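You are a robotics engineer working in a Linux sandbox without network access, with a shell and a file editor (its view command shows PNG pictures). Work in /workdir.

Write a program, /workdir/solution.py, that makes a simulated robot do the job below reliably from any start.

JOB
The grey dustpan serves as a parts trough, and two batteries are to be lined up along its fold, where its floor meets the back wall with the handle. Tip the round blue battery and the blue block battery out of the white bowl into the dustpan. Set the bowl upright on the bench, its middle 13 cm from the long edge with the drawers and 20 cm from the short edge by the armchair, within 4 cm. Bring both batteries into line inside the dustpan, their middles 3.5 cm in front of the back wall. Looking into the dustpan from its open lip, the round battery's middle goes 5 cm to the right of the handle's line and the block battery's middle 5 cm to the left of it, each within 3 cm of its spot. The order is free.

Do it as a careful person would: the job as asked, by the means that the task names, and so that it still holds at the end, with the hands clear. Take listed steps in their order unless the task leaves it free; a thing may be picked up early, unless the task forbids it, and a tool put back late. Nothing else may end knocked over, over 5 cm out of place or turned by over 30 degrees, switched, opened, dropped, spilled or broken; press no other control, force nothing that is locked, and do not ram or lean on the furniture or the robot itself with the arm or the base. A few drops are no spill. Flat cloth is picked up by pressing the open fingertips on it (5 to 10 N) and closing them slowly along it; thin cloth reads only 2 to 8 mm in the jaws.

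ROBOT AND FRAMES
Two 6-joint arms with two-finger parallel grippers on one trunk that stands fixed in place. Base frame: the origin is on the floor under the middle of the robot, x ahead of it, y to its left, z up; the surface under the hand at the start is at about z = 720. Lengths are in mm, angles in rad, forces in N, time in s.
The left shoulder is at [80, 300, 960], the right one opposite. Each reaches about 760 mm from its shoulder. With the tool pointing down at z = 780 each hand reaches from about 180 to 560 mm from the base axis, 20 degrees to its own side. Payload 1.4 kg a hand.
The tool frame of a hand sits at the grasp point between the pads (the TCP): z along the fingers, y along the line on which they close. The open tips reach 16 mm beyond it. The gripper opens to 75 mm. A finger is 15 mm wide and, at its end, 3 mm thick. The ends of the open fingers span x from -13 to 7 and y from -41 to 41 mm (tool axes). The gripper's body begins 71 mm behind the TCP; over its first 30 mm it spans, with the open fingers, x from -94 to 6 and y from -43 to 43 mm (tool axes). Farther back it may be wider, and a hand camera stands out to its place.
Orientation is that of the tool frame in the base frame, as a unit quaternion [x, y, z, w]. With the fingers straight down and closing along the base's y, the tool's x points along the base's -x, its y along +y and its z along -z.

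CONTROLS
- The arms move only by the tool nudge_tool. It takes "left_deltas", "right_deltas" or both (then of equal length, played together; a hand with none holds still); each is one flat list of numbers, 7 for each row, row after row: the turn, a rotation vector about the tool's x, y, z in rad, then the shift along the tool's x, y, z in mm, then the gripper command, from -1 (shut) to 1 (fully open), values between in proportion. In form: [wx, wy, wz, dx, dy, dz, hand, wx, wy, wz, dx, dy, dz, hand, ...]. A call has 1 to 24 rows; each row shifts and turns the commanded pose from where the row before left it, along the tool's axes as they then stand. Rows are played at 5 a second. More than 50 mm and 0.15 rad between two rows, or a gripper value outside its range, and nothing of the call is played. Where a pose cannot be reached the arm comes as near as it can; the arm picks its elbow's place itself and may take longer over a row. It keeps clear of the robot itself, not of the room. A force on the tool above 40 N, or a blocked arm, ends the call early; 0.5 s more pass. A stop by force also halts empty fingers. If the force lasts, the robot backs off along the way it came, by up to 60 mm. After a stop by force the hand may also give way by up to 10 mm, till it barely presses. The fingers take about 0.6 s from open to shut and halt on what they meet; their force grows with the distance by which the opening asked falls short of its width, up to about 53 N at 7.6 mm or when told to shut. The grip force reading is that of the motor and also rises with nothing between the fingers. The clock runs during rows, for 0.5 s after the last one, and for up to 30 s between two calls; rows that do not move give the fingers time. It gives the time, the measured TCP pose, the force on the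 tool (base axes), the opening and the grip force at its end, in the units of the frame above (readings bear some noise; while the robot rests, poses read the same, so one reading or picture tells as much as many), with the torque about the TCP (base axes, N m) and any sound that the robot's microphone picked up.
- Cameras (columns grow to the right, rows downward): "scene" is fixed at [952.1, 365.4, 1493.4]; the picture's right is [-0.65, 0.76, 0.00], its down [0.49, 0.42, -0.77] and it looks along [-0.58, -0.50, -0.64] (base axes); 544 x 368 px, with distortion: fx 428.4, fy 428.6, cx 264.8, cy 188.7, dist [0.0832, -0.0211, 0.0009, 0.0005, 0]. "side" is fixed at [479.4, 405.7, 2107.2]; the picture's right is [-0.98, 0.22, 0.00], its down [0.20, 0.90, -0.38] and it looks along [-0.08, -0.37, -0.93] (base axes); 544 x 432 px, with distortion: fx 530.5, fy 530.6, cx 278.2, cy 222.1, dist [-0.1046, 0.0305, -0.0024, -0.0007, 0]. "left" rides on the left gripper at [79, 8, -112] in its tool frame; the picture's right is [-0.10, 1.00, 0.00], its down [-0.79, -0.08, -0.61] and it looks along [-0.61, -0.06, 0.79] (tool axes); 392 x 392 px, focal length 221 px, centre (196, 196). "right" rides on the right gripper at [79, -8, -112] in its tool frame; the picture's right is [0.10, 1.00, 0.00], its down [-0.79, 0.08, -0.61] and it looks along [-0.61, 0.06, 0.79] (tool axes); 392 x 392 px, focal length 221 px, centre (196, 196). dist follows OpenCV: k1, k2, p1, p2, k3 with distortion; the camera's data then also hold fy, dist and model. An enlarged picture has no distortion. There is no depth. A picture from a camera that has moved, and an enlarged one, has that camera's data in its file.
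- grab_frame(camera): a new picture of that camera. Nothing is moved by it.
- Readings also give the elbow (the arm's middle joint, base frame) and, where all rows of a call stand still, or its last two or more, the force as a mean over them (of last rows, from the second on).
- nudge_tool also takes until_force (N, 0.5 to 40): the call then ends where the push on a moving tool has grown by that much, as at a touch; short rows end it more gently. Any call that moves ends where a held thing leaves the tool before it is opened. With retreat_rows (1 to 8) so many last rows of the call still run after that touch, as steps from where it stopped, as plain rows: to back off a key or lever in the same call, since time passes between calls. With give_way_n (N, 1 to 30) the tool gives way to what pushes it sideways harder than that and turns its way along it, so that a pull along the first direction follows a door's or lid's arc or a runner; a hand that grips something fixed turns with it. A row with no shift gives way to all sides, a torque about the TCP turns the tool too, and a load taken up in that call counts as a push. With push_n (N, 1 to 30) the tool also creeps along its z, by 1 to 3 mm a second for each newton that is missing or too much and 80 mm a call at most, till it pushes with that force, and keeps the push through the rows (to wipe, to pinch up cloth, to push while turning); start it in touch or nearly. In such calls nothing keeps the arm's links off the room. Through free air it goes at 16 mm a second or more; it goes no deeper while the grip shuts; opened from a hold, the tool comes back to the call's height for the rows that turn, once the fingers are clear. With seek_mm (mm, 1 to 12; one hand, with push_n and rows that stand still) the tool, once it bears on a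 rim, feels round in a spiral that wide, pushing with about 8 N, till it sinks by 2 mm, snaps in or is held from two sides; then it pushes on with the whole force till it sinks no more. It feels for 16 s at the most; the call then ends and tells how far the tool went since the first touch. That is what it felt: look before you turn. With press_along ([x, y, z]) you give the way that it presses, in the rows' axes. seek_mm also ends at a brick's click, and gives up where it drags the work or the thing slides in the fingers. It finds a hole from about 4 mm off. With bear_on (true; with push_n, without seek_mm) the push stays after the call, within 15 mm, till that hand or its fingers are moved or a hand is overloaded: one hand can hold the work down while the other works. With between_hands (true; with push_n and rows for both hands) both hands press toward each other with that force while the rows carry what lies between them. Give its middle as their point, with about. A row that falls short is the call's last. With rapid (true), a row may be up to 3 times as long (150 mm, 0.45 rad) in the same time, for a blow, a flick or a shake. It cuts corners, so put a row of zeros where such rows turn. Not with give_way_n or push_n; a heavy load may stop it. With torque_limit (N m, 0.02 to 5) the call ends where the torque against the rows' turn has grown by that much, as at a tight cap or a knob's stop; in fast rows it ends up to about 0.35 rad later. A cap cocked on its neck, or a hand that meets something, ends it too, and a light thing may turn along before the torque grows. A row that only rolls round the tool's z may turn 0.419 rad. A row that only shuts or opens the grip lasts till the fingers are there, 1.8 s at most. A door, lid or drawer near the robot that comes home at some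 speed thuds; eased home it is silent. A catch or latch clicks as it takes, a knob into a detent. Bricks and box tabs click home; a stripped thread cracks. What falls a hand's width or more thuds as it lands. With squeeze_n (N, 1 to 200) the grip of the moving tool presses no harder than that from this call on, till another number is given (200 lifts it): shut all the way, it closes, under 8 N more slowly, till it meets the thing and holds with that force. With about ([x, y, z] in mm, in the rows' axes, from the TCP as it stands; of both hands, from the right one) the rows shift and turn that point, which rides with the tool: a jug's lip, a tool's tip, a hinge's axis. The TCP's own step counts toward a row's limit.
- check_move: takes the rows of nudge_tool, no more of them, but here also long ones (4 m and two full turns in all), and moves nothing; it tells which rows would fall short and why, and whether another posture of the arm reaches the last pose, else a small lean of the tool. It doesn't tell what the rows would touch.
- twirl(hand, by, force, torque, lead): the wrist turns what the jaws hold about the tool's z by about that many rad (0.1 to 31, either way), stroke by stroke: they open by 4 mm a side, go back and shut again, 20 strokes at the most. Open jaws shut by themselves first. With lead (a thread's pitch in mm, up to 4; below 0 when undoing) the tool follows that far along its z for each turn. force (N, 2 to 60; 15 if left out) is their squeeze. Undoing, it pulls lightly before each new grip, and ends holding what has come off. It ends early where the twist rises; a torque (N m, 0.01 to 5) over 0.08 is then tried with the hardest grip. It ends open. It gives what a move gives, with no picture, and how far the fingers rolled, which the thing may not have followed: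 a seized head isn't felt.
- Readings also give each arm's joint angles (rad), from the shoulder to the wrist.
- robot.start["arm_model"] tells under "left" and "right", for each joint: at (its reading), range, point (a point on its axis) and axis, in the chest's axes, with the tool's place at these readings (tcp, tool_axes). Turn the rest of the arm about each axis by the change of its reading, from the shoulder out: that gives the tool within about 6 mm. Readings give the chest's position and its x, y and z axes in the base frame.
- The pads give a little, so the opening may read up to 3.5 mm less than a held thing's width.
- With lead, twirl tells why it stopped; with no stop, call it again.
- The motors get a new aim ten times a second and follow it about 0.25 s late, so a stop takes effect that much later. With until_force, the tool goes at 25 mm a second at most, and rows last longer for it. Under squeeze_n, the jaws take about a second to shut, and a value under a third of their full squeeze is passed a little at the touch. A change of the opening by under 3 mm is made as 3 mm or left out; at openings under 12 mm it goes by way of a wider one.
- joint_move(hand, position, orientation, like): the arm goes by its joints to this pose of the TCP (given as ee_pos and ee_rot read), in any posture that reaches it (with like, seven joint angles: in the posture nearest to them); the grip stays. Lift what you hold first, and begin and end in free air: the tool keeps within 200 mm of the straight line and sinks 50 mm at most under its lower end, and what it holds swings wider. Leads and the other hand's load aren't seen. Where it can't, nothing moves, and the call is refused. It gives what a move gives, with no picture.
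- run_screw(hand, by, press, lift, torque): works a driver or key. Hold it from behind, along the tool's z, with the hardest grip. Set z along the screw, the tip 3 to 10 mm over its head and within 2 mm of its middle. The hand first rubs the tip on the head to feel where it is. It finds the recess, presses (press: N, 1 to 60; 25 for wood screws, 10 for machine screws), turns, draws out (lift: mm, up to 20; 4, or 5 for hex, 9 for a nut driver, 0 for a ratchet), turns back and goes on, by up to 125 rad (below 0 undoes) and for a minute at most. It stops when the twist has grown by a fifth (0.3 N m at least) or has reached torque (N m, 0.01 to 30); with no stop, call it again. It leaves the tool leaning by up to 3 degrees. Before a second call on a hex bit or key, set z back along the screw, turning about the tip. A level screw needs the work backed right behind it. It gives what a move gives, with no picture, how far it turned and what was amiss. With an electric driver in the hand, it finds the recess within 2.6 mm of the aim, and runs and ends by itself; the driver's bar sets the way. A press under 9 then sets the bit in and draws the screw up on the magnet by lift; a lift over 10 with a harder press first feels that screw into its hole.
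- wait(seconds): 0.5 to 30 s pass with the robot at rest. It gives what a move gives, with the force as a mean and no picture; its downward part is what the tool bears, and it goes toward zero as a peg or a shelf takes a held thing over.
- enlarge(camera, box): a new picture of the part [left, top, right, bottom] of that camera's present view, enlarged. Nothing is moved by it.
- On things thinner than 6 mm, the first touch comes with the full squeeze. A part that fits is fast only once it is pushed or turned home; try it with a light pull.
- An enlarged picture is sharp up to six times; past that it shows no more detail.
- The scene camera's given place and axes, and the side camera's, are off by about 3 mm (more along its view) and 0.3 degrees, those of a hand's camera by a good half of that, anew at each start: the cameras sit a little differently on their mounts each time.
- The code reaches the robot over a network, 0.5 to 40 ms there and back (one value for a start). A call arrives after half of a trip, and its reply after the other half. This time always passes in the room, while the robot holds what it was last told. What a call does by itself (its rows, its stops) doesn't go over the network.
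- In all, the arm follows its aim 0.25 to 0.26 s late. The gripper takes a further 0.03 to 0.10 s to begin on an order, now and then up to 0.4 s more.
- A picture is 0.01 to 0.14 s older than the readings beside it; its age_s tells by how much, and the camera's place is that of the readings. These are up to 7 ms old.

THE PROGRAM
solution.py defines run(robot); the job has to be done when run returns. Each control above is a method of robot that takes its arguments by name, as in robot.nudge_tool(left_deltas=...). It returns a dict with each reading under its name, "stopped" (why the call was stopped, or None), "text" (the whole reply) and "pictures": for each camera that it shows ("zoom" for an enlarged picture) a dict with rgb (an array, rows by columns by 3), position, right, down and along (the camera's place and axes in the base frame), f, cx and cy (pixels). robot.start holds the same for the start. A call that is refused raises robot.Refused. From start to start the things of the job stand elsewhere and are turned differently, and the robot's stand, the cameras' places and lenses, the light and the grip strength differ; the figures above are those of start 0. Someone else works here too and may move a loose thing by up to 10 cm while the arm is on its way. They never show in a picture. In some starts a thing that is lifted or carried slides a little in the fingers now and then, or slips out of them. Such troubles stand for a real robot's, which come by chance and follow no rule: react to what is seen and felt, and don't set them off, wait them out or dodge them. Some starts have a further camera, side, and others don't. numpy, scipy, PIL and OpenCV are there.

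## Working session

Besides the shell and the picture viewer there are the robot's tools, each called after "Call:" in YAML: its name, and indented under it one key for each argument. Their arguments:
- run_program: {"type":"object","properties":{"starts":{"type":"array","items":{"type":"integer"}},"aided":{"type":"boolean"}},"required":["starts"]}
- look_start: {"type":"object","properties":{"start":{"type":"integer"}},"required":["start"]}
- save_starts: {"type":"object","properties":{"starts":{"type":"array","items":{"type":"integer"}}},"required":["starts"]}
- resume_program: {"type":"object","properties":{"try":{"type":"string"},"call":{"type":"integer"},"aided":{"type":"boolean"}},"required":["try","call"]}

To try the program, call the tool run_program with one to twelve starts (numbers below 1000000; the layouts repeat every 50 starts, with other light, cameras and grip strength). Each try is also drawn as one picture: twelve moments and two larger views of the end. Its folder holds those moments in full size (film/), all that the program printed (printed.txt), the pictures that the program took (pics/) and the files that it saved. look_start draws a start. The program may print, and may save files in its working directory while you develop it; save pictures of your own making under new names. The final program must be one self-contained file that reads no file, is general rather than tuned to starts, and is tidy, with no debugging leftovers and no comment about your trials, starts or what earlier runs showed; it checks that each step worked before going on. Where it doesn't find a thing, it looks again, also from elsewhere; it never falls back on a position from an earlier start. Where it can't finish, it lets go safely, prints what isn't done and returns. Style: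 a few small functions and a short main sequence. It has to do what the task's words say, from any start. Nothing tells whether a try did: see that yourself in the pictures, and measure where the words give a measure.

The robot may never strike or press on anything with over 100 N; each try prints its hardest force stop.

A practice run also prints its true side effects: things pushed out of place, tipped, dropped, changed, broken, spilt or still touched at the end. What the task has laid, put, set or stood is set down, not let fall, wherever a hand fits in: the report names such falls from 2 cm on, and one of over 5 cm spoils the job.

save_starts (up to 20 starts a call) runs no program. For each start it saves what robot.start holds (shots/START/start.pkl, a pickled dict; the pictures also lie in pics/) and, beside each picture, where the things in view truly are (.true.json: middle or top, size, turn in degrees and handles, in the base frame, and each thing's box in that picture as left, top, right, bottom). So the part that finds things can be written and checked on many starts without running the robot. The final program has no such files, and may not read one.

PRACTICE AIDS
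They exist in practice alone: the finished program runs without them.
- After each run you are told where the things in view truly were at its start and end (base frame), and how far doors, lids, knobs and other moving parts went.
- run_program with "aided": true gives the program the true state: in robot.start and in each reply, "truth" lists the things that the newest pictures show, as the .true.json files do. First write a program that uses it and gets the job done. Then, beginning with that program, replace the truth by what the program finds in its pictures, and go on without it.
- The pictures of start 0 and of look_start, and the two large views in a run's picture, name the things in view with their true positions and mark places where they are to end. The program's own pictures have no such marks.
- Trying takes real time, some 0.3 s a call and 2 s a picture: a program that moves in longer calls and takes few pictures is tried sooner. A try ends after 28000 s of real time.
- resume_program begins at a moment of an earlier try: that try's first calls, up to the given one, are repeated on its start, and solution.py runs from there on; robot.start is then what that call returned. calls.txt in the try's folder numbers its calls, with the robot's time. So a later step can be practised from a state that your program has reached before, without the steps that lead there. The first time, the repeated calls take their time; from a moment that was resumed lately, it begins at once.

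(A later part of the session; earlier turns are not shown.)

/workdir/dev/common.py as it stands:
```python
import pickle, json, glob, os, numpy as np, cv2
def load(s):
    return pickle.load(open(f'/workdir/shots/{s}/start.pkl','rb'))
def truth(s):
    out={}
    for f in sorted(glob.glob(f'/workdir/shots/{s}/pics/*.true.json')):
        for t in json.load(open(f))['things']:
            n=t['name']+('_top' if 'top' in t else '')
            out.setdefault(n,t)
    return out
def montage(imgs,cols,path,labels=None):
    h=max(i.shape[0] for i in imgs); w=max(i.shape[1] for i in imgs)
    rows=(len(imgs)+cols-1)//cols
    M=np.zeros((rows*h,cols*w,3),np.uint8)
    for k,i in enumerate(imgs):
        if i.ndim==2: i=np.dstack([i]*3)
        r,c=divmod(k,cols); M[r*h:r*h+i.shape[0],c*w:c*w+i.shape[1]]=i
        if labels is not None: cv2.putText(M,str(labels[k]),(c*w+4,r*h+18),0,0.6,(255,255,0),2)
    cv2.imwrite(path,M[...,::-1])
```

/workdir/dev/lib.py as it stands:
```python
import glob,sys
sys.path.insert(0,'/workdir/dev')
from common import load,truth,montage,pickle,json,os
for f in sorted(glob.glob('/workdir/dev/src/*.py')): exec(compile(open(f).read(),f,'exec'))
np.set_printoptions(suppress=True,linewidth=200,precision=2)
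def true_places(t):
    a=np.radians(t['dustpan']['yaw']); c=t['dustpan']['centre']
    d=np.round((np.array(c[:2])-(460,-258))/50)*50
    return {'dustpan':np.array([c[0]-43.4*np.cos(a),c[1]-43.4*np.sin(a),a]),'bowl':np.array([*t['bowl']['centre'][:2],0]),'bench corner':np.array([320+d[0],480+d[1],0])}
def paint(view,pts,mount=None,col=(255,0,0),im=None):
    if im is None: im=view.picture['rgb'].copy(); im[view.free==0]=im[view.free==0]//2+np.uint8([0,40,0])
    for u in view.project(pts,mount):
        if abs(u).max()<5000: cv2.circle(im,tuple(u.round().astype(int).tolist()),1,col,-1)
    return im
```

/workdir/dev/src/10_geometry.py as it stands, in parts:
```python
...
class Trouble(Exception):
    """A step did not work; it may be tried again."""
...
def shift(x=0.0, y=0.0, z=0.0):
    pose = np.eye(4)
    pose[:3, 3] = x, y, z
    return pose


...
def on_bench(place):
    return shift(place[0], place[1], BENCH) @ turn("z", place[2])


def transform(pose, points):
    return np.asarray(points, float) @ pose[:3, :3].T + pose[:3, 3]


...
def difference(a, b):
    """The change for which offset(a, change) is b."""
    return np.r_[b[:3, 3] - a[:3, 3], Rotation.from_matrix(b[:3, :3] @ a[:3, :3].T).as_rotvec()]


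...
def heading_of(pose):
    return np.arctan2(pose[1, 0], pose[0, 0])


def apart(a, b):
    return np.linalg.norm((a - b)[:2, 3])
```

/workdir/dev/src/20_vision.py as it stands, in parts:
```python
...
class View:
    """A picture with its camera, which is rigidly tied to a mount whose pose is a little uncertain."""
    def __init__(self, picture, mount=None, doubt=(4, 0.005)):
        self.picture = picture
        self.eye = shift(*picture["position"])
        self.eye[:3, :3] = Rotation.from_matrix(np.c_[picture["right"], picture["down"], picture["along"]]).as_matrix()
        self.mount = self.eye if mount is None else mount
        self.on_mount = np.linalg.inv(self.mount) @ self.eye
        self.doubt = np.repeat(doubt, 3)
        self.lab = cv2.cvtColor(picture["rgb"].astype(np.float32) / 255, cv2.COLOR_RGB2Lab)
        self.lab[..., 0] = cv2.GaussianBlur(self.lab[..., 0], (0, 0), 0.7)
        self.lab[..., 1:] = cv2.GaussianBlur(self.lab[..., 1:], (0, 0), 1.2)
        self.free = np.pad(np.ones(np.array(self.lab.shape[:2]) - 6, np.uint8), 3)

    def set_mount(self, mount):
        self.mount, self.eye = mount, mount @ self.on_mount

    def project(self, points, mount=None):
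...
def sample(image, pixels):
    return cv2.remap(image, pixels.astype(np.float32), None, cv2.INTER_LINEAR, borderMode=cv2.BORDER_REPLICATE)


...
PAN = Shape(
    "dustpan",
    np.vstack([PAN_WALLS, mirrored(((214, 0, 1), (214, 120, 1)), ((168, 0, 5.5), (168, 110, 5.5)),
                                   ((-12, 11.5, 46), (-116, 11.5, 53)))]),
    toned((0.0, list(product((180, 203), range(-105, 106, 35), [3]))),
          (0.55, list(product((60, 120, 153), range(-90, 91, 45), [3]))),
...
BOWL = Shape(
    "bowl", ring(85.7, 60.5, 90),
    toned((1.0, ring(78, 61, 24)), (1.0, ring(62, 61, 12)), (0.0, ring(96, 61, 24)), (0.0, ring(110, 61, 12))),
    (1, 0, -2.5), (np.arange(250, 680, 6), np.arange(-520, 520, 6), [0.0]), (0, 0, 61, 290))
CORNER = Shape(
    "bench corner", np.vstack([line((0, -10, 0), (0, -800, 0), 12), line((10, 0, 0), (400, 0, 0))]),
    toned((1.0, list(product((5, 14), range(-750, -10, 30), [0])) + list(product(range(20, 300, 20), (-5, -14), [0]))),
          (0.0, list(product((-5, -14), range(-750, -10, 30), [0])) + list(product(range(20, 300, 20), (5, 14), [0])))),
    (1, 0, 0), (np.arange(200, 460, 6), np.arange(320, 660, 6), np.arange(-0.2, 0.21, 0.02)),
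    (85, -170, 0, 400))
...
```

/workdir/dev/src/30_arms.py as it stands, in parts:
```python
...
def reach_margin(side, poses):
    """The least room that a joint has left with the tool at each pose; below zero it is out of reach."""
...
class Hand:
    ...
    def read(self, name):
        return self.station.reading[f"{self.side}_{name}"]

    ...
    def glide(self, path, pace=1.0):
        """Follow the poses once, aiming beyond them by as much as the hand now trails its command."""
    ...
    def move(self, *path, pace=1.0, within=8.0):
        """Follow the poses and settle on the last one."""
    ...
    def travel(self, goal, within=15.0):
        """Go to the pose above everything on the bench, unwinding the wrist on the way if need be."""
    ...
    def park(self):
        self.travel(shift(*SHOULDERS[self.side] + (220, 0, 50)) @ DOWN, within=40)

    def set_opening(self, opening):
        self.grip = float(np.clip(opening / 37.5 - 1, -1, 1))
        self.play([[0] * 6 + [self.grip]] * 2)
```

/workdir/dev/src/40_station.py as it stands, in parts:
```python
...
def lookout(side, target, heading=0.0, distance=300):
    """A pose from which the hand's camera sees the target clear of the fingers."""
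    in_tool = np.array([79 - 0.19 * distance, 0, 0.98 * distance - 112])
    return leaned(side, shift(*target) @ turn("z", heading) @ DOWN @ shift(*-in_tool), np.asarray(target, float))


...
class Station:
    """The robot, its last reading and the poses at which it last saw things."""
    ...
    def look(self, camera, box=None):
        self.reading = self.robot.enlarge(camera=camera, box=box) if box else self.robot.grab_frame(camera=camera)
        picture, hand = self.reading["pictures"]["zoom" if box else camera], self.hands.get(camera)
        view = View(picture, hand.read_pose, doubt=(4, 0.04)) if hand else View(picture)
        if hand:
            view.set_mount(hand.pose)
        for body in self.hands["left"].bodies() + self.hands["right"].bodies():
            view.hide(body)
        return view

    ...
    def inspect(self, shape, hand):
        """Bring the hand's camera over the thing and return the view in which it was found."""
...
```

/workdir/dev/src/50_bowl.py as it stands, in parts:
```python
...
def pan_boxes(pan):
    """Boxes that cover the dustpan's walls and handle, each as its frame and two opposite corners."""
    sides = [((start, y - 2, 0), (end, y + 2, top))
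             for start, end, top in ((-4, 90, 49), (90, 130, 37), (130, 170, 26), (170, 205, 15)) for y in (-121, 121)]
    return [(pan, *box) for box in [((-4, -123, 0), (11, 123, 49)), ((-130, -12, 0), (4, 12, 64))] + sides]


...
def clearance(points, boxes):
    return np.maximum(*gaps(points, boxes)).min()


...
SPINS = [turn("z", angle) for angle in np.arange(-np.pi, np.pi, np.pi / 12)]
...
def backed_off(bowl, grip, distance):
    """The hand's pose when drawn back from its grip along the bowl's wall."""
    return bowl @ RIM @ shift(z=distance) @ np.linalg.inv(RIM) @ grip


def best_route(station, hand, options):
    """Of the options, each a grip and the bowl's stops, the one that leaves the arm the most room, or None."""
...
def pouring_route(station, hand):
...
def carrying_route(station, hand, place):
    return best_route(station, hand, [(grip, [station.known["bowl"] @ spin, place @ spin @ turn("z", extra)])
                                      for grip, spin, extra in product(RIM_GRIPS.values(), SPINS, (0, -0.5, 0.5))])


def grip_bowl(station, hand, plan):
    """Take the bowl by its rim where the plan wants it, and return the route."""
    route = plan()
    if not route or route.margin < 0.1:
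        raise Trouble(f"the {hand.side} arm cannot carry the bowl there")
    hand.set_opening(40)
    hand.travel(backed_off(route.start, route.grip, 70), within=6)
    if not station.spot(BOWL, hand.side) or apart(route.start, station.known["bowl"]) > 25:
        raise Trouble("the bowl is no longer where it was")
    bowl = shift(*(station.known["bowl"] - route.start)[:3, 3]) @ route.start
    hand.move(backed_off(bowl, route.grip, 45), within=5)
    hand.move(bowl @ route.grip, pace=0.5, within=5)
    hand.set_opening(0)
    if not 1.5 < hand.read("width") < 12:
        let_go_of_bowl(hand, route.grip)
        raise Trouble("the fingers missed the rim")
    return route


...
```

```bash
cd /workdir/dev; python3 - <<'E'
s=open('src/50_bowl.py').read()
a=s.index("def grip_bowl")
s=s[:a]+'''def grip_bowl(station, hand, route):
    """Take the bowl by its rim where the route begins."""
    if not route:
        raise Trouble(f"the {hand.side} arm cannot carry the bowl there")
    hand.set_opening(40)
    hand.travel(backed_off(route.start, route.grip, 70), within=6)
    if not station.spot(BOWL, hand.side) or apart(route.start, station.known["bowl"]) > 25:
        raise Trouble("the bowl is no longer where it was")
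    bowl = shift(*(station.known["bowl"] - route.start)[:3, 3]) @ route.start
    hand.move(backed_off(bowl, route.grip, 45), within=5)
    hand.move(bowl @ route.grip, pace=0.5, within=5)
    hand.set_opening(0)
    if not 1.5 < hand.read("width") < 12:
        let_go_of_bowl(hand, route.grip)
        raise Trouble("the fingers missed the rim")


def carry_bowl(hand, poses, grip):
    hand.move(poses[0] @ grip, pace=0.4, within=5)
    for first in range(1, len(poses), 3):
        hand.glide(poses[first:first + 3] @ grip, pace=0.6)


def let_go_of_bowl(hand, grip):
    bowl = hand.pose @ np.linalg.inv(grip)
    hand.set_opening(40)
    hand.move(backed_off(bowl, grip, 65), pace=0.6, within=20)


def set_bowl_down(station, hand, route):
    carry_bowl(hand, route.poses, route.grip)
    place = shift(z=BENCH - route.poses[-1][2, 3]) @ route.poses[-1]
    hand.move(shift(z=8) @ place @ route.grip, pace=0.4, within=6)
    hand.glide([shift(z=-14) @ place @ route.grip], pace=0.2)
    station.known["bowl"] = shift(*place[:3, 3])
    let_go_of_bowl(hand, route.grip)


def handover_place(station):
    """A free place in line with the bowl's spot, as near the right arm as the dustpan allows."""
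    boxes = pan_boxes(station.known["dustpan"]) + [(station.known["dustpan"], (0, -123, 0), (215, 123, 6))]
    x = transform(station.known["bench corner"], (*BOWL_SPOT, 0))[0]
    return next(on_bench((x, y, 0)) for y in range(20, 1000, 10) if clearance(np.array([[x, y, BENCH]]), boxes) > 105)


def move_bowl(station, hand, place):
    route = carrying_route(station, hand, place)
    grip_bowl(station, hand, route)
    set_bowl_down(station, hand, route)


def pour(station, hand, route):
    grip_bowl(station, hand, route)
    carry_bowl(hand, route.poses, route.grip)
    station.reading = station.robot.wait(seconds=1)
    stops = [route.poses[-1], shift(*45 * station.known["dustpan"][:3, 0]) @ route.poses[-1]]
    options = [(route.grip, stops + [handover_place(station) @ spin]) for spin in SPINS]
    set_bowl_down(station, hand, best_route(station, hand, options))


def holds_battery(view, bowl):
    inside = transform(bowl, [(x, y, 15) for x, y in product(range(-60, 61, 3), repeat=2) if np.hypot(x, y) < 62])
    return (sample(view.blueness, view.project(inside)[None]) > 0.3).sum() > 15
'''
open('src/50_bowl.py','w').write(s)
s=open('src/20_vision.py').read()
s=s.replace('''        self.free = np.pad''','''        red, _, blue = cv2.split(cv2.GaussianBlur(picture["rgb"].astype(np.float32), (0, 0), 0.8))
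        self.blueness = (blue - red) / (blue + red + 12)
        self.free = np.pad''')
open('src/20_vision.py','w').write(s)
E
cat > src/90_main.py <<'E'


# ---------------------------------------------------------------- the job

def survey(station):
    left, right = station.hands["left"], station.hands["right"]
    station.inspect(CORNER, left)
    left.park()
    station.inspect(PAN, right)
    return True


def tip_batteries(station):
    left, right = station.hands["left"], station.hands["right"]
    if not holds_battery(station.inspect(BOWL, right), station.known["bowl"]):
        return True
    route = pouring_route(station, right)
    if route:
        pour(station, right, route)
    else:
        right.park()
        station.inspect(BOWL, left)
        move_bowl(station, left, handover_place(station))
        left.park()
    return False


def put_bowl_away(station):
    left = station.hands["left"]
    station.hands["right"].park()
    station.inspect(BOWL, left)
    station.inspect(CORNER, left)
    spot = station.known["bench corner"] @ shift(*BOWL_SPOT)
    if apart(spot, station.known["bowl"]) < 18:
        left.park()
        return True
    move_bowl(station, left, spot)
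    return False


def accomplish(station, step, rounds):
    """Repeat the step until it finds its goal reached."""
    for _ in range(rounds):
        try:
            if step(station):
                return True
        except Trouble as trouble:
            print(f"{step.__name__}: {trouble}")
    return False


def run(robot):
    station = Station(robot)
    for hand in station.hands.values():
        hand.park()
    for step in (survey, tip_batteries, put_bowl_away):
        if not accomplish(station, step, 4):
            print("Not done:", step.__name__)
    collect(station)
E
cat > tail.py <<'E'


# ==== development only
import pickle, time, traceback
LOG, TXT, STATE = [], [], {}
np.set_printoptions(suppress=True, linewidth=200)
def note(*a): TXT.append(' '.join(str(x) for x in a))
def true_things(r):
    return {t['name']: t for t in r.get('truth', []) if 'centre' in t}
def true_pose(t):
    a = np.radians(t['yaw']); c = t['centre']
    return on_bench((c[0] - 43.4 * np.cos(a), c[1] - 43.4 * np.sin(a), a)) if t['name'] == 'dustpan' else on_bench((c[0], c[1], a))
def brief(r):
    return ' '.join('%s(%d,%d,%d|%d,%d)' % (k[:3], *t['centre'], t['yaw'], t['tilt']) for k, t in true_things(r).items() if k in ('bowl', 'dustpan', 'aa battery', 'block battery'))
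def wrap_method(cls, name, after):
    old = getattr(cls, name)
    def new(self, *a, **k):
        try: out = old(self, *a, **k)
        except Trouble as e:
            note('  !!', name, e); raise
        after(self, out, *a, **k); return out
    setattr(cls, name, new)
def after_look(s, v, camera, box=None):
    LOG.append(dict(camera=camera, box=box, picture=v.picture, mount=v.mount.copy(), on_mount=v.on_mount, doubt=v.doubt, free=v.free, known=dict(s.known), tag=STATE.get('tag'),
                    reading={k: x for k, x in s.reading.items() if k not in ('pictures', 'text')}))
    note('#%d look' % (len(LOG) - 1), camera, box or '', 't=%.0f' % s.reading['time'], brief(s.reading))
def after_spot(s, v, shape, camera):
    if not v: return note('   spot', shape.name, 'NOT FOUND')
    t = true_things(s.reading).get(shape.name); p = s.known[shape.name]; h = s.hands.get(camera)
    LOG[-1].update(fit_mount=v.mount.copy(), shape=shape.name, fit_pose=p)
    note('   spot', shape.name, p[:2, 3].round(), np.degrees(heading_of(p)).round(1), 'err', (p - true_pose(t))[:2, 3].round() if t else '', np.round(STATE['fit'][2:], 2),
         *(('drift', h.drift[:3, 3].round(), 'twist', np.degrees(Rotation.from_matrix(h.twist[:3, :3]).as_rotvec()).round(1)) if h else ()))
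def after_glide(h, out, path, pace=1):
    e = difference(path[-1], h.pose); l = difference(h.command, h.read_pose)
    note('      %s t=%.1f' % (h.side[0], h.station.reading['time']), path[-1][:3, 3].round(), 'err', e[:3].round(), np.degrees(e[3:]).round(), 'lag', l[:3].round(), 'F', np.round(h.read('contact_force')), 'w', h.read('width'), 'm %.2f' % reach_margin(h.side, h.read_pose),
         *[x for x in h.station.reading['text'].split('\n') if 'sound' in x or 'thud' in x])
wrap_method(Station, 'look', after_look); wrap_method(Station, 'spot', after_spot); wrap_method(Hand, 'glide', after_glide)
wrap_method(Hand, 'set_opening', lambda h, out, o: note('      open', round(o), '->', h.read('width')))
def traced(f):
    def g(*a, **k):
        STATE['tag'] = f.__name__; note('>', f.__name__); return f(*a, **k)
    g.__name__ = f.__name__; return g
for n in ('survey tip_batteries put_bowl_away grip_bowl carry_bowl set_bowl_down let_go_of_bowl line_up take_battery place_battery').split():
    if n in globals(): globals()[n] = traced(globals()[n])
_find = find
def find(*a):
    STATE['fit'] = _find(*a); return STATE['fit']
def collect(station):
    right = station.hands['right']
    for k in range(2):
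        v = station.inspect(PAN, right)
        station.look('right', [100, 20, 300, 220])
        if k == 0:
            p = station.known['dustpan']; right.travel(lookout('right', transform(p, (80, 0, 0)), heading_of(p) * .4, 220)); station.spot(PAN, 'right'); station.look('right', [80, 0, 320, 240])
            break
_run = run
def run(robot):
    t0 = time.process_time()
    try: _run(robot)
    except Exception: note(traceback.format_exc()); print(traceback.format_exc()[-600:])
    finally:
        note('cpu', time.process_time() - t0)
        pickle.dump(LOG, open('log.pkl', 'wb')); open('log.txt', 'w').write('\n'.join(TXT) + '\n')
E
cat > build.sh <<'E'
#!/bin/bash
cd /workdir; if [ "$1" = final ]; then cat dev/src/*.py > solution.py; else cat dev/src/*.py dev/tail.py > solution.py; fi; python3 -c "import ast;ast.parse(open('solution.py').read())"; wc -l solution.py
E
chmod +x build.sh; ./build.sh
```

```text
747 solution.py
```

Call:
run_program:
  starts: [0]
  aided: true

```text
start 0: the program ran to its end; ended at 9 s after 7 calls; force stops 0; side effects: none; picture: runs/007_start0/film.png
truly, at the start (base frame, mm): bowl middle [449.0, 84.0, 751.0], turned -97.0 degrees; dustpan middle [460.0, -258.0, 752.0], turned 90.0 degrees; aa battery middle [469.0, 81.0, 732.0], turned -97.0 degrees; dustpan top [460.0, -220.0, 725.0], turned 90.0 degrees; block battery middle [434.0, 86.0, 749.0], turned -97.0 degrees; speaker panel middle [642.0, -340.0, 732.0], turned -102.0 degrees; middle bench drawer middle [498.0, -295.0, 586.0], slid to 0.0 (shut 0.0, open 330.0); left bench drawer middle [498.0, 168.0, 586.0], slid to 0.0 (shut 0.0, open 330.0); speaker cabinet middle [715.0, -158.0, 760.0], turned -122.0 degrees; jar lid middle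 [786.0, -248.0, 786.0], turned -90.0 degrees; jar middle [786.0, -248.0, 754.0], turned -90.0 degrees; towel middle [703.0, -41.0, 730.0], its own corners [[802.0, 46.0, 724.0], [819.0, -102.0, 723.0], [607.0, -127.0, 723.0], [583.0, -28.0, 724.0]], 43% lying open; speaker housing middle [778.0, 155.0, 733.0], turned -150.0 degrees; nail brush middle [390.0, -720.0, 737.0], turned -105.0 degrees
truly, at the end (base frame, mm): bowl middle [449.0, 84.0, 751.0], turned -97.0 degrees; dustpan middle [460.0, -258.0, 752.0], turned 90.0 degrees; aa battery middle [469.0, 81.0, 732.0], turned -97.0 degrees; dustpan top [460.0, -220.0, 725.0], turned 90.0 degrees; block battery middle [434.0, 86.0, 749.0], turned -97.0 degrees
truly, parts that move: middle bench drawer slides from 0 (shut) to 330 (open) mm: 0 at the start, 0 to 0 on the way, 0 at the end; left bench drawer slides from 0 (shut) to 330 (open) mm: 0 at the start, 0 to 0 on the way, 0 at the end
              ~~~~~~~~~^^^^^^^^
  File "solution.py", line 702, in new
    try: out = old(self, *a, **k)
               ~~~^^^^^^^^^^^^^^^
  File "solution.py", line 429, in look
    view = View(picture, hand.read_pose, doubt=(4, 0.04)) if hand else View(picture)
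                         ^^^^^^^^^^^^^^
  File "solution.py", line 334, in read_pose
    pose = shift(*self.read("ee_pos"))
                  ~~~~~~~~~^^^^^^^^^^
  File "solution.py", line 330, in read
    return self.station.reading[f"{self.side}_{name}"]
           ~~~~~~~~~~~~~~~~~~~~^^^^^^^^^^^^^^^^^^^^^^^
KeyError: 'left_ee_pos'
```

```bash
cd /workdir/dev; python3 - <<'E'
s=open('src/40_station.py').read()
s=s.replace('''        self.reading = self.robot.enlarge(camera=camera, box=box) if box else self.robot.grab_frame(camera=camera)
        picture, hand = self.reading["pictures"]''','''        reply = self.robot.enlarge(camera=camera, box=box) if box else self.robot.grab_frame(camera=camera)
        picture, hand = reply["pictures"]''')
open('src/40_station.py','w').write(s)
s=open('tail.py').read()
s=s.replace("'t=%.0f' % s.reading['time'], brief(s.reading))","'t=%.0f' % STATE['pic'].get('time', -1), brief(STATE['pic']))")
s=s.replace("tag=STATE.get('tag'),","tag=STATE.get('tag'), truth=true_things(STATE['pic']),")
s=s.replace("t = true_things(s.reading).get","t = true_things(STATE['pic']).get")
s=s.replace('''_run = run
def run(robot):
''','''class Spy:
    def __init__(s, r): s.r = r
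    def __getattr__(s, n):
        f = getattr(s.r, n)
        if n not in ('grab_frame', 'enlarge'): return f
        def g(**k):
            STATE['pic'] = f(**k); return STATE['pic']
        return g
_run = run
def run(robot):
    robot = Spy(robot)
''')
open('tail.py','w').write(s)
E
./build.sh
```

```text
756 solution.py
```

Call:
run_program:
  starts: [1]
  aided: true

```text
start 1: the program ran to its end; ended at 163 s after 118 calls; force stops 0; side effects: none; picture: runs/008_start1/film.png
truly, at the start (base frame, mm): bowl middle [362.0, 48.0, 751.0], turned 83.0 degrees; dustpan middle [410.0, -308.0, 752.0], turned 90.0 degrees; aa battery middle [342.0, 51.0, 732.0], turned 83.0 degrees; dustpan top [410.0, -270.0, 725.0], turned 90.0 degrees; block battery middle [377.0, 46.0, 749.0], turned 83.0 degrees
truly, at the end (base frame, mm): bowl middle [407.0, 261.0, 751.0], turned 115.0 degrees; dustpan middle [410.0, -308.0, 752.0], turned 90.0 degrees; aa battery middle [420.0, -341.0, 730.0], turned 5.0 degrees; dustpan top [410.0, -270.0, 725.0], turned 90.0 degrees; block battery middle [409.0, -269.0, 732.0], turned -3.0 degrees; speaker panel middle [592.0, -390.0, 732.0], turned -102.0 degrees; speaker cabinet middle [665.0, -208.0, 760.0], turned -122.0 degrees; middle bench drawer middle [448.0, -345.0, 586.0], slid to 0.0 (shut 0.0, open 330.0); towel middle [653.0, -91.0, 730.0], its own corners [[752.0, -4.0, 724.0], [768.0, -152.0, 723.0], [557.0, -177.0, 723.0], [533.0, -78.0, 724.0]], 43% lying open; jar lid middle [736.0, -298.0, 786.0], turned -90.0 degrees; jar middle [736.0, -298.0, 754.0], turned -90.0 degrees; vent cover middle [852.0, -302.0, 725.0], turned -93.0 degrees; power bank middle [862.0, -215.0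, 730.0], turned -93.0 degrees; left bench drawer middle [448.0, 118.0, 586.0], slid to 0.0 (shut 0.0, open 330.0); arched speaker middle [876.0, -300.0, 761.0], turned -92.0 degrees; basin middle [813.0, -492.0, 771.0], turned -90.0 degrees
truly, parts that move: middle bench drawer slides from 0 (shut) to 330 (open) mm: 0 at the start, 0 to 0 on the way, 0 at the end; left bench drawer slides from 0 (shut) to 330 (open) mm: 0 at the start, 0 to 0 on the way, 0 at the end
```

```bash
cd /workdir; cut -c1-190 runs/008_start1/log.txt
```

```text
      l t=2.0 [ 280.  300. 1010.] err [-1.  0. -1.] [ 0.  0. -0.] lag [-1.  0. -1.] F [-4. -1. -3.] w 75.0 m 0.09
      l t=2.9 [ 280.  300. 1010.] err [0. 1. 0.] [0. 0. 0.] lag [-1.  1. -0.] F [-0. -0.  0.] w 75.0 m 0.09
      r t=5.5 [ 280. -300. 1010.] err [-2.  3. -2.] [ 0.  0. -0.] lag [-2.  3. -2.] F [-3.  1. -2.] w 75.0 m 0.10
      r t=6.4 [ 280. -300. 1010.] err [ 1. -0.  0.] [ 0. -0.  0.] lag [-1.  3. -1.] F [-3.  1. -1.] w 75.0 m 0.10
> survey
      l t=7.9 [ 340.  300. 1013.] err [-2. -0.  2.] [-0. -0. -0.] lag [-2.  1.  1.] F [-4.  0. -3.] w 75.0 m 0.26
      l t=8.8 [ 340.  300. 1013.] err [-1.  0. -1.] [-0.  0.  0.] lag [-3.  1.  1.] F [-5. -0. -4.] w 75.0 m 0.27
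#0 look left  t=-1 bow(362,48,751|83,0) dus(410,-308,752|90,0) aa (342,51,732|83,0) blo(377,46,749|83,0)
   spot bench corner [272. 435.] 0.3 err  [ 0.92  0.63 12.86] drift [0. 0. 0.] twist [ 0.9  4.6 -0. ]
      l t=11.2 [305. 272. 995.] err [ 2.  1. -2.] [0. 1. 0.] lag [-1.  2. -1.] F [5. 1. 4.] w 75.0 m 0.40
      l t=12.1 [305. 272. 995.] err [1. 0. 0.] [ 0. -0. -0.] lag [-1.  2. -1.] F [ 0.  0. -0.] w 75.0 m 0.40
#1 look left  t=-1 bow(362,48,751|83,0) dus(410,-308,752|90,0) aa (342,51,732|83,0) blo(377,46,749|83,0)
   spot bench corner [269. 428.] 0.1 err  [ 0.93  0.76 12.2 ] drift [0. 0. 0.] twist [ 1.2  5.2 -0.1]
      l t=13.9 [ 280.  300. 1010.] err [-2. -4.  0.] [-0. -0.  1.] lag [-2. -2. -1.] F [-3. -0. -2.] w 75.0 m 0.17
      l t=14.8 [ 280.  300. 1010.] err [-1. -0.  0.] [-0. -0.  0.] lag [-3. -3. -0.] F [-2. -1. -2.] w 75.0 m 0.17
#2 look scene  t=-1 bow(362,48,751|83,0) dus(410,-308,752|90,0) aa (342,51,732|83,0) blo(377,46,749|83,0)
   spot dustpan [ 413. -354.] 89.7 err [ 3. -3.] [0.97 0.8  5.55]
      r t=19.8 [ 413. -277.  902.] err [-1. -3.  2.] [ 0.  0. -0.] lag [-2. -0.  0.] F [-4. -0. -1.] w 75.0 m 0.44
      r t=20.8 [ 413. -277.  902.] err [2. 0. 1.] [-0. -0.  0.] lag [ 1. -0.  2.] F [2. 0. 1.] w 75.0 m 0.45
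#3 look right  t=-1 bow(362,48,751|83,0) dus(410,-308,752|90,0) aa (342,51,732|83,0) blo(377,46,749|83,0)
   spot dustpan [ 405. -353.] 89.3 err [-5. -2.] [0.87 0.56 5.28] drift [ 0. -0.  1.] twist [ 2.3  0.2 -0.1]
> tip_batteries
#4 look scene  t=-1 bow(362,48,751|83,0) dus(410,-308,752|90,0) aa (342,51,732|83,0) blo(377,46,749|83,0)
   spot bowl NOT FOUND
#5 look side  t=-1 bow(362,48,751|83,0) dus(410,-308,752|90,0) aa (342,51,732|83,0) blo(377,46,749|83,0)
   spot bowl [365.  44.] -0.0 err [ 3. -4.] [0.92 0.85 7.96]
      r t=26.3 [366.  18. 953.] err [-0. -2.  0.] [-2.  3.  0.] lag [ 0. -2.  2.] F [-5. -4. -3.] w 75.0 m 0.28
      r t=27.2 [366.  18. 953.] err [  2.  -0. -10.] [-1.  1. -0.] lag [ 2. -2. -8.] F [6. 2. 0.] w 75.0 m 0.37
#6 look right  t=-1 bow(362,48,751|83,0) dus(410,-308,752|90,0) aa (342,51,732|83,0) blo(377,46,749|83,0)
   spot bowl [362.  40.] -0.0 err [ 0. -8.] [0.93 0.63 5.22] drift [-0. -0. -1.] twist [ 0.7 -2.2 -0.3]
> grip_bowl
      open 40 -> 40.0
      r t=32.6 [262.  40. 860.] err [1. 1. 5.] [3. 1. 0.] lag [ 3. -1. -3.] F [ 2.  2. -1.] w 40.0 m 0.93
      r t=33.7 [262.  40. 824.] err [-1.  3.  8.] [ 1. -0.  1.] lag [2. 2. 5.] F [ 1. -1.  3.] w 40.0 m 0.89
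      r t=34.6 [262.  40. 824.] err [-1. -1. -0.] [-0. -0.  0.] lag [1. 1. 4.] F [0. 0. 2.] w 40.0 m 0.89
#7 look right  t=-1 bow(362,48,751|83,0) dus(410,-308,752|90,0) aa (342,51,732|83,0) blo(377,46,749|83,0)
   spot bowl [364.  40.] 0.0 err [ 2. -8.] [0.88 0.6  5.87] drift [-0. -0.  3.] twist [ 1.6 -1.  -1.2]
      r t=35.9 [272.  40. 801.] err [-1. -1. -2.] [-1.  0. -1.] lag [0. 0. 2.] F [-2. -0.  2.] w 40.0 m 0.87
      r t=37.3 [287.  40. 758.] err [ 0. -0.  1.] [-0. -0.  0.] lag [0. 0. 3.] F [-1. -0.  2.] w 40.0 m 0.88
      open 0 -> 4.2
> carry_bowl
      r t=39.5 [286.  40. 779.] err [ -2.  -6. -13.] [-1.  1. -0.] lag [ 1. -4. -7.] F [ 1.  1. -4.] w 4.0 m 0.88
      r t=40.9 [286.  40. 779.] err [-5. -5. -5.] [-1.  2. -0.] lag [ -5.  -8. -12.] F [ 2.  4. -4.] w 4.0 m 0.88
      r t=42.0 [286.  40. 779.] err [-5. -4. -3.] [-1.  1. -0.] lag [-10. -12. -16.] F [ 0. -0. -2.] w 4.0 m 0.88
      r t=43.1 [286.  40. 779.] err [-0. -0. -0.] [ 0.  0. -0.] lag [-10. -13. -16.] F [-1. -1. -2.] w 4.0 m 0.89
      r t=45.1 [302.  25. 789.] err [-0.  4.  2.] [-0. -1.  1.] lag [-10.  -8. -15.] F [ 0.  0. -5.] w 4.0 m 0.92
      r t=47.0 [325.   6. 799.] err [-0.  3.  0.] [-0. -0.  0.] lag [-10.  -6. -14.] F [-1. -0. -4.] w 4.0 m 0.96
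      r t=48.9 [355. -21. 808.] err [1. 3. 2.] [-0.  0. -0.] lag [ -9.  -3. -12.] F [ 1.  1. -6.] w 4.0 m 1.03
      r t=50.9 [388. -55. 816.] err [3. 2. 4.] [-0. -0. -0.] lag [-6. -1. -8.] F [-2. -1. -3.] w 4.0 m 1.10
      r t=52.8 [421. -97. 826.] err [2. 1. 4.] [ 0. -0.  0.] lag [-5.  0. -4.] F [-3. -1. -2.] w 4.0 m 1.10
      r t=54.7 [ 420. -124.  857.] err [ 0. -1. -5.] [-1.  1. -1.] lag [-5. -1. -9.] F [ 4.  2. -3.] w 4.0 m 1.01
      r t=56.7 [ 420. -153.  881.] err [ 1. -0. -2.] [-0. -0. -0.] lag [ -3.  -1. -11.] F [ 3.  0. -3.] w 4.0 m 0.90
      r t=58.6 [ 419. -208.  903.] err [2. 1. 5.] [-0. -1. -0.] lag [-1. -1. -6.] F [-3.  1. -0.] w 4.0 m 0.56
      r t=60.5 [ 419. -259.  902.] err [0. 1. 0.] [-1. -0.  0.] lag [-1.  1. -6.] F [-2.  4.  1.] w 4.0 m 0.18
> set_bowl_down
> carry_bowl
      r t=63.1 [ 419. -259.  902.] err [ 0.  0. -0.] [-0. -0.  0.] lag [-1.  1. -6.] F [-2.  2.  1.] w 4.0 m 0.17
      r t=65.0 [ 417. -200.  906.] err [-1. -2. -2.] [ 2.  1. -1.] lag [-2. -2. -8.] F [-0.  1. -3.] w 4.0 m 0.23
      r t=67.2 [ 406. -157.  904.] err [-1. -1. -1.] [ 0. -0. -0.] lag [-2. -2. -9.] F [-0. -0. -4.] w 4.0 m 0.36
      r t=69.1 [ 391. -115.  889.] err [ 1. -1.  1.] [ 0. -0.  0.] lag [-2. -3. -8.] F [ 1.  0. -2.] w 4.0 m 0.52
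      r t=71.0 [374. -76. 869.] err [-1.  1.  2.] [ 0. -0. -0.] lag [-2. -3. -7.] F [ 4.  0. -2.] w 4.0 m 0.72
      r t=73.0 [356. -42. 845.] err [-1. -1.  4.] [ 1. -1.  1.] lag [-3. -3. -3.] F [ 1. -1.  0.] w 4.0 m 0.87
      r t=74.9 [340. -12. 815.] err [-2. -2. -0.] [0. 0. 1.] lag [-5. -5. -3.] F [-2. -2.  0.] w 4.0 m 0.86
      r t=76.8 [326.  13. 790.] err [-1. -3. -3.] [-0.  0.  0.] lag [-6. -8. -6.] F [-1. -2. -1.] w 4.0 m 0.88
      r t=78.0 [323.  20. 781.] err [-0.  1.  2.] [ 0. -0.  0.] lag [-6. -6. -4.] F [-3. -2. -0.] w 4.0 m 0.90
      r t=79.1 [323.  20. 766.] err [2. 3. 3.] [ 0. -0.  0.] lag [-4. -4. -1.] F [ 0. -1.  1.] w 4.0 m 0.90
      r t=80.8 [323.  20. 744.] err [12.  9. 14.] [ 2. -3. -0.] lag [ 8.  5. 13.] F [-2. -3.  7.] w 4.0 m 0.90
> let_go_of_bowl
      open 40 -> 40.0
      r t=83.5 [309.  27. 818.] err [ -2.  -3. -12.] [-1.  1.  0.] lag [ 3.  1. -4.] F [ 2.  2. -2.] w 40.0 m 0.86
> tip_batteries
      r t=87.6 [399.  -4. 953.] err [-3. -2.  6.] [-2. -0.  0.] lag [-0. -1.  2.] F [-5. -4. -2.] w 40.0 m 0.24
      r t=88.5 [399.  -4. 953.] err [ 0.  1. -1.] [-0.  1. -0.] lag [-0. -0.  1.] F [0. 0. 0.] w 40.0 m 0.29
#8 look right  t=-1 bow(408,33,751|80,0) dus(410,-308,752|90,0) aa (420,-341,730|5,167) blo(409,-269,732|-3,90)
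   spot bowl [407.  27.] -0.0 err [-1. -6.] [0.9  0.68 4.69] drift [-0. -0. -2.] twist [-0.  -1.7 -1.1]
> put_bowl_away
      r t=91.8 [ 280. -300. 1010.] err [ 3.  1. -3.] [ 1. -0. -0.] lag [ 3.  1. -2.] F [3. 1. 2.] w 40.0 m 0.08
      r t=92.7 [ 280. -300. 1010.] err [-2. -0. -1.] [ 0.  1. -0.] lag [ 0.  0. -3.] F [ 2.  1. -0.] w 40.0 m 0.06
      l t=95.8 [404.  48. 954.] err [2. 5. 2.] [ 0. -0. -1.] lag [1. 3. 2.] F [-6.  3. -2.] w 75.0 m 0.44
      l t=96.8 [404.  48. 954.] err [-0.  0.  1.] [-0.  0.  0.] lag [0. 3. 3.] F [-4.  4. -2.] w 75.0 m 0.44
#9 look left  t=-1 bow(408,33,751|80,0) dus(410,-308,752|90,0) aa (420,-341,730|5,167) blo(409,-269,732|-3,90)
   spot bowl [396.  15.] -0.2 err [-12. -18.] [0.88 0.48 5.7 ] drift [ 0. -0. -4.] twist [-3.   6.2  0.6]
      l t=99.8 [303. 266. 995.] err [ 3. -4. -4.] [0. 0. 1.] lag [ 3. -1. -0.] F [ 4. -1.  3.] w 75.0 m 0.43
      l t=100.7 [303. 266. 995.] err [-1. -0. -1.] [0. 0. 0.] lag [ 2. -1. -1.] F [ 2. -1.  1.] w 75.0 m 0.41
#10 look left  t=-1 bow(408,33,751|80,0) dus(410,-308,752|90,0) aa (420,-341,730|5,167) blo(409,-269,732|-3,90)
   spot bench corner [264. 452.] -0.6 err  [ 0.93  0.79 13.28] drift [ 0. -0. -4.] twist [-2.8  6.8  0.7]
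> grip_bowl
      open 40 -> 40.0
      l t=105.8 [298. -10. 860.] err [-5.  4.  1.] [ 3. -7.  4.] lag [-3.  4.  0.] F [-1.  4. -0.] w 40.0 m 0.78
      l t=107.0 [298. -10. 824.] err [-1. -2.  0.] [ 1. -0. -1.] lag [-4.  2.  1.] F [-2.  3.  1.] w 40.0 m 0.77
#11 look left  t=-1 bow(408,33,751|80,0) dus(410,-308,752|90,0) aa (420,-341,730|5,167) blo(409,-269,732|-3,90)
   spot bowl [397.  16.] 0.0 err [-11. -17.] [0.88 0.64 5.92] drift [  1.  -0. -10.] twist [ 2.   7.3 -1.5]
      l t=108.3 [308.  -8. 801.] err [ 2. -4.  3.] [-1. -0.  0.] lag [-1. -2.  3.] F [ 0. -1.  0.] w 40.0 m 0.71
      l t=109.3 [308.  -8. 801.] err [ 2. -1.  1.] [-0. -0.  1.] lag [ 0. -3.  4.] F [0. 0. 2.] w 40.0 m 0.71
      l t=110.8 [323.  -4. 758.] err [-2.  4. -2.] [ 1.  0. -0.] lag [-2.  1.  2.] F [-0. -1.  1.] w 40.0 m 0.70
      l t=111.8 [323.  -4. 758.] err [-1.  2. -1.] [ 1. -0. -0.] lag [-3.  3.  1.] F [-2.  2.  1.] w 40.0 m 0.70
      open 0 -> 6.8
> set_bowl_down
> carry_bowl
      l t=114.0 [322.  -4. 778.] err [-0.  2. -8.] [ 0.  0. -0.] lag [ 6. -4.  3.] F [ 2. -2. -4.] w 6.8 m 0.71
      l t=115.1 [322.  -4. 778.] err [-5.  6. -6.] [1. 1. 0.] lag [ 0.  2. -3.] F [ 2. -2. -2.] w 6.8 m 0.70
      l t=116.3 [322.  -4. 778.] err [-5.  6. -5.] [1. 1. 0.] lag [-5.  8. -9.] F [ 1. -0. -4.] w 6.8 m 0.70
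      l t=117.4 [322.  -4. 778.] err [-3.  2. -3.] [ 0.  1. -0.] lag [ -8.  10. -11.] F [ 1.  0. -3.] w 6.8 m 0.70
      l t=119.3 [324.  56. 778.] err [ 0. -6.  2.] [-2.  1. -0.] lag [ -8.   4. -10.] F [ 2. -5. -5.] w 6.8 m 0.55
      l t=121.3 [328. 116. 778.] err [ 1. -2.  2.] [-1.  0.  0.] lag [-7.  2. -7.] F [ 3. -4. -6.] w 6.8 m 0.40
      l t=123.2 [333. 178. 778.] err [ 0. -1.  1.] [-1.  1.  1.] lag [-7.  2. -6.] F [ 1. -2. -4.] w 6.8 m 0.29
      l t=124.3 [335. 198. 778.] err [-1. -2.  0.] [-1.  0.  0.] lag [-8. -0. -6.] F [ 2. -2. -3.] w 6.8 m 0.26
      l t=125.2 [335. 198. 766.] err [ 3. -1.  5.] [-1. -1.  0.] lag [-5. -2. -1.] F [-0.  0.  1.] w 6.8 m 0.25
      l t=127.0 [335. 198. 744.] err [18.  2. 16.] [ 1. -6.  1.] lag [12.  0. 15.] F [-2.  0. 10.] w 6.8 m 0.24
> let_go_of_bowl
      open 40 -> 39.6
      l t=129.6 [331. 184. 819.] err [-5.  3. -9.] [0. 2. 0.] lag [-2.  2. -3.] F [ 3.  0. -3.] w 39.6 m 0.25
> put_bowl_away
      r t=131.6 [ 280. -300. 1010.] err [-2. -1.  1.] [-0. -0.  1.] lag [-2. -1. -1.] F [-3. -1. -3.] w 40.0 m 0.06
      r t=132.5 [ 280. -300. 1010.] err [ 0. -1. -0.] [-0.  0.  0.] lag [-1. -2. -2.] F [-3. -1. -2.] w 40.0 m 0.06
      l t=135.4 [398. 253. 955.] err [-0. -1.  4.] [-5.  0. -2.] lag [-3.  1.  1.] F [-4.  1. -2.] w 39.6 m 0.45
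      l t=136.4 [398. 253. 955.] err [1. 1. 2.] [-1. -0.  1.] lag [-2.  2.  3.] F [-2.  1.  1.] w 39.6 m 0.46
#12 look left  t=-1 bow(407,261,751|115,0) dus(410,-308,752|90,0) aa (420,-341,730|5,167) blo(409,-269,732|-3,90)
   spot bowl [405. 252.] -4.8 err [-2. -9.] [0.84 0.61 5.79] drift [ 1. -0. -7.] twist [ 0.2  5.  -2. ]
      l t=138.5 [294. 285. 995.] err [ 4. -2. -2.] [1. 0. 1.] lag [2. 0. 1.] F [ 2. -1.  3.] w 39.6 m 0.37
      l t=139.4 [294. 285. 995.] err [-0.  1. -1.] [-0. -0. -0.] lag [2. 1. 1.] F [ 3. -0.  1.] w 39.6 m 0.37
#13 look left  t=-1 bow(407,261,751|115,0) dus(410,-308,752|90,0) aa (420,-341,730|5,167) blo(409,-269,732|-3,90)
   spot bench corner [262. 430.] 2.3 err  [ 0.94  0.8  11.32] drift [ 1. -0. -7.] twist [ 0.6  5.4 -2. ]
      l t=141.2 [ 280.  300. 1010.] err [-4. -2. -2.] [-0.  0.  0.] lag [-2. -1. -1.] F [-3. -1. -2.] w 39.6 m 0.14
      l t=142.2 [ 280.  300. 1010.] err [ 1.  1. -1.] [-0. -0.  0.] lag [-2.  0. -2.] F [-3. -1. -3.] w 39.6 m 0.14
      r t=146.1 [ 406. -276.  902.] err [-1. -1.  3.] [ 2.  1. -1.] lag [-2. -2.  1.] F [-3. -2. -0.] w 40.0 m 0.42
      r t=147.0 [ 406. -276.  902.] err [3. 0. 1.] [ 0. -0.  0.] lag [ 1. -2.  2.] F [ 0. -0.  1.] w 40.0 m 0.45
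#14 look right  t=-1 bow(407,261,751|115,0) dus(410,-308,752|90,0) aa (420,-341,730|5,167) blo(409,-269,732|-3,90)
   spot dustpan NOT FOUND
#15 look scene  t=-1 bow(407,261,751|115,0) dus(410,-308,752|90,0) aa (420,-341,730|5,167) blo(409,-269,732|-3,90)
   spot dustpan [ 413. -355.] 89.7 err [ 3. -4.] [0.96 0.65 5.56]
      r t=149.5 [ 414. -283.  926.] err [-2.  2. -7.] [-0.  1.  0.] lag [-1.  0. -4.] F [-4. -0. -1.] w 40.0 m 0.37
      r t=150.5 [ 414. -283.  926.] err [-0.  0. -0.] [-0.  0.  0.] lag [-1.  1. -5.] F [-6. -0. -2.] w 40.0 m 0.35
#16 look right  t=-1 bow(407,261,751|115,0) dus(410,-308,752|90,0) aa (420,-341,730|5,167) blo(409,-269,732|-3,90)
   spot dustpan NOT FOUND
#17 look scene  t=-1 bow(407,261,751|115,0) dus(410,-308,752|90,0) aa (420,-341,730|5,167) blo(409,-269,732|-3,90)
   spot dustpan [ 414. -356.] 89.7 err [ 4. -4.] [0.97 0.74 5.55]
      r t=153.1 [ 414. -288.  951.] err [-0. -0. -3.] [-0.  0. -0.] lag [-1.  1. -8.] F [ 1.  1. -2.] w 40.0 m 0.27
      r t=154.1 [ 414. -288.  951.] err [-0. -1. -0.] [-0.  0.  0.] lag [-1.  0. -8.] F [ 0.  0. -3.] w 40.0 m 0.26
#18 look right  t=-1 bow(407,261,751|115,0) dus(410,-308,752|90,0) aa (420,-341,730|5,167) blo(409,-269,732|-3,90)
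   spot dustpan NOT FOUND
#19 look scene  t=-1 bow(407,261,751|115,0) dus(410,-308,752|90,0) aa (420,-341,730|5,167) blo(409,-269,732|-3,90)
   spot dustpan [ 414. -355.] 89.7 err [ 4. -3.] [0.97 0.8  5.55]
      r t=156.9 [ 388. -292.  974.] err [ 4. -1.  5.] [ 0. -1.  0.] lag [ 3. -1. -4.] F [ 4. -1.  1.] w 40.0 m 0.32
      r t=157.8 [ 388. -292.  974.] err [-0. -0.  2.] [-0. -0. -0.] lag [ 3. -1. -2.] F [ 2. -0.  0.] w 40.0 m 0.32
#20 look right  t=-1 bow(407,261,751|115,0) dus(410,-308,752|90,0) aa (420,-341,730|5,167) blo(409,-269,732|-3,90)
   spot dustpan [ 405. -354.] 90.4 err [-5. -3.] [0.76 0.45 5.25] drift [-0. -0. -2.] twist [ 2.7 -0.1 -1.2]
#21 look right [100, 20, 300, 220] t=-1 bow(407,261,751|115,0) dus(410,-308,752|90,0) aa (420,-341,730|5,167) blo(409,-269,732|-3,90)
      r t=160.9 [ 435. -252.  860.] err [-5. -1.  3.] [-2.  1.  1.] lag [-3. -2.  1.] F [-8. -1.  0.] w 40.0 m 0.42
      r t=162.1 [ 435. -252.  824.] err [4. 2. 1.] [-0. -1. -0.] lag [ 2. -0.  2.] F [0. 0. 2.] w 40.0 m 0.58
#22 look right  t=-1 bow(407,261,751|115,0) dus(410,-308,752|90,0) aa (420,-341,730|5,167) blo(409,-269,732|-3,90)
   spot dustpan [ 353. -352.] 89.7 err [-57.  -0.] [0.74 0.56 5.58] drift [-0. -0. -1.] twist [ 1.2 -1.6 -1.3]
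#23 look right [80, 0, 320, 240] t=-1 bow(407,261,751|115,0) dus(410,-308,752|90,0) aa (420,-341,730|5,167) blo(409,-269,732|-3,90)
cpu 13.287233374000001
```

View /workdir/runs/008_start1/film.png

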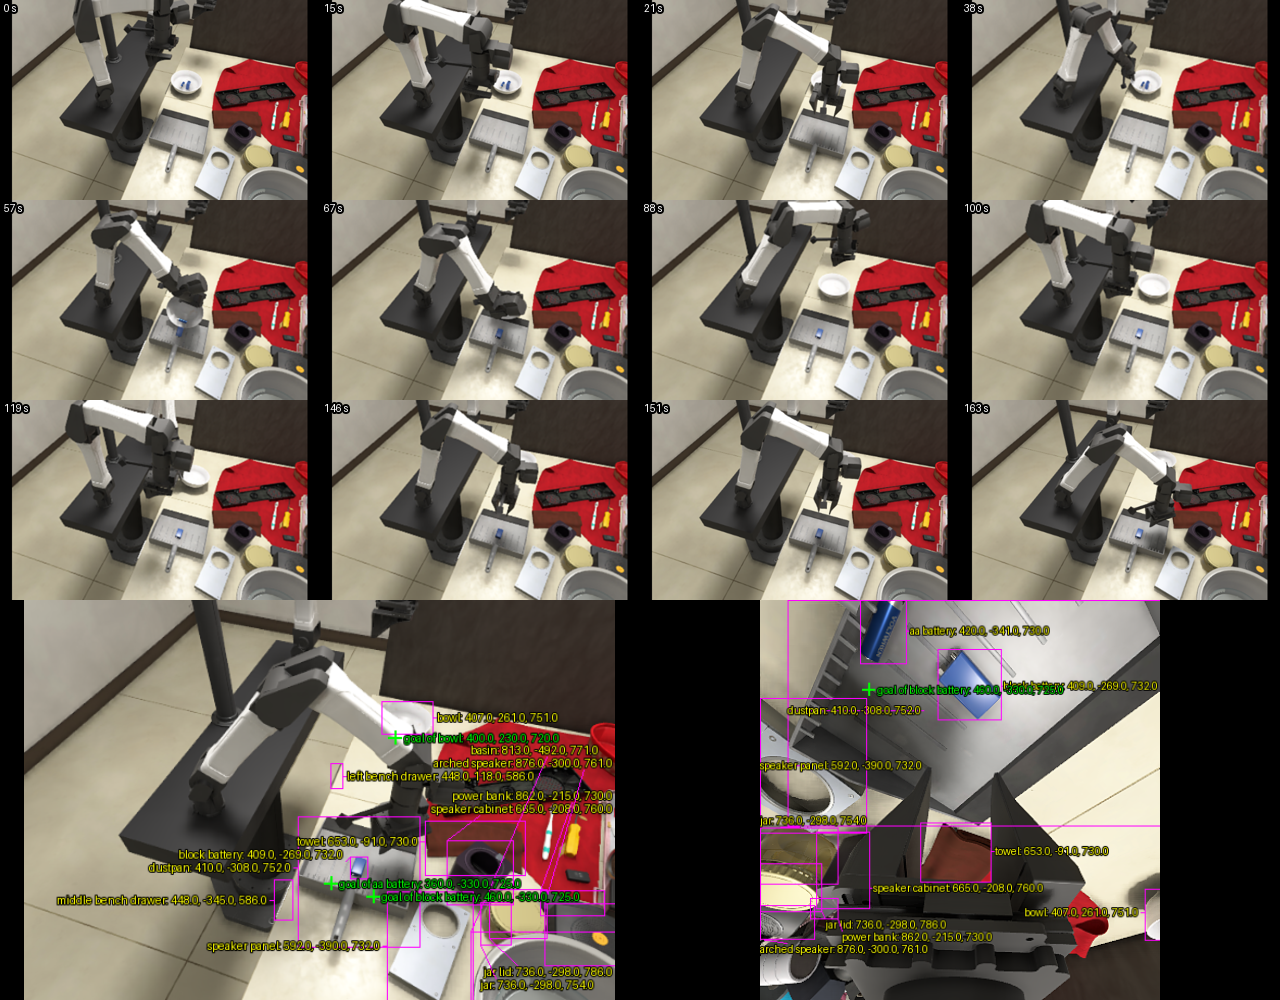

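```bash
cd /workdir/dev; cat >> lib.py <<'E'
def logs(run):
    return pickle.load(open(glob.glob(f'/workdir/runs/{run}/log.pkl')[0],'rb'))
def view_of(e,fitted=False):
    v=View(e['picture']); v.on_mount=e['on_mount']; v.doubt=e['doubt']; v.free=e['free']; v.set_mount(e.get('fit_mount',e['mount']) if fitted else e['mount']); return v
def true_pose(t):
    a=np.radians(t['yaw']); c=t['centre']
    return on_bench((c[0]-43.4*np.cos(a),c[1]-43.4*np.sin(a),a)) if t['name']=='dustpan' else on_bench((c[0],c[1],a))
SH={s.name:s for s in (PAN,BOWL,CORNER)}
E
cat > v1.py <<'E'
from lib import *
L=logs(sys.argv[1]); ims=[];lab=[]
for i in eval(sys.argv[2]):
    e=L[i]; v=view_of(e,True)
    if 'shape' in e: im=paint(v,transform(e['fit_pose'],SH[e['shape']].edges[:,:3]))
    else: im=paint(v,np.zeros((0,3)))
    ims.append(im[:392,:392]); lab.append(i)
montage(ims,4,'a.png',lab)
E
python3 v1.py 008_start1 '[3,14,16,20,21,22,6,7,9,10,11,13]'
```

```text
(no output)
```

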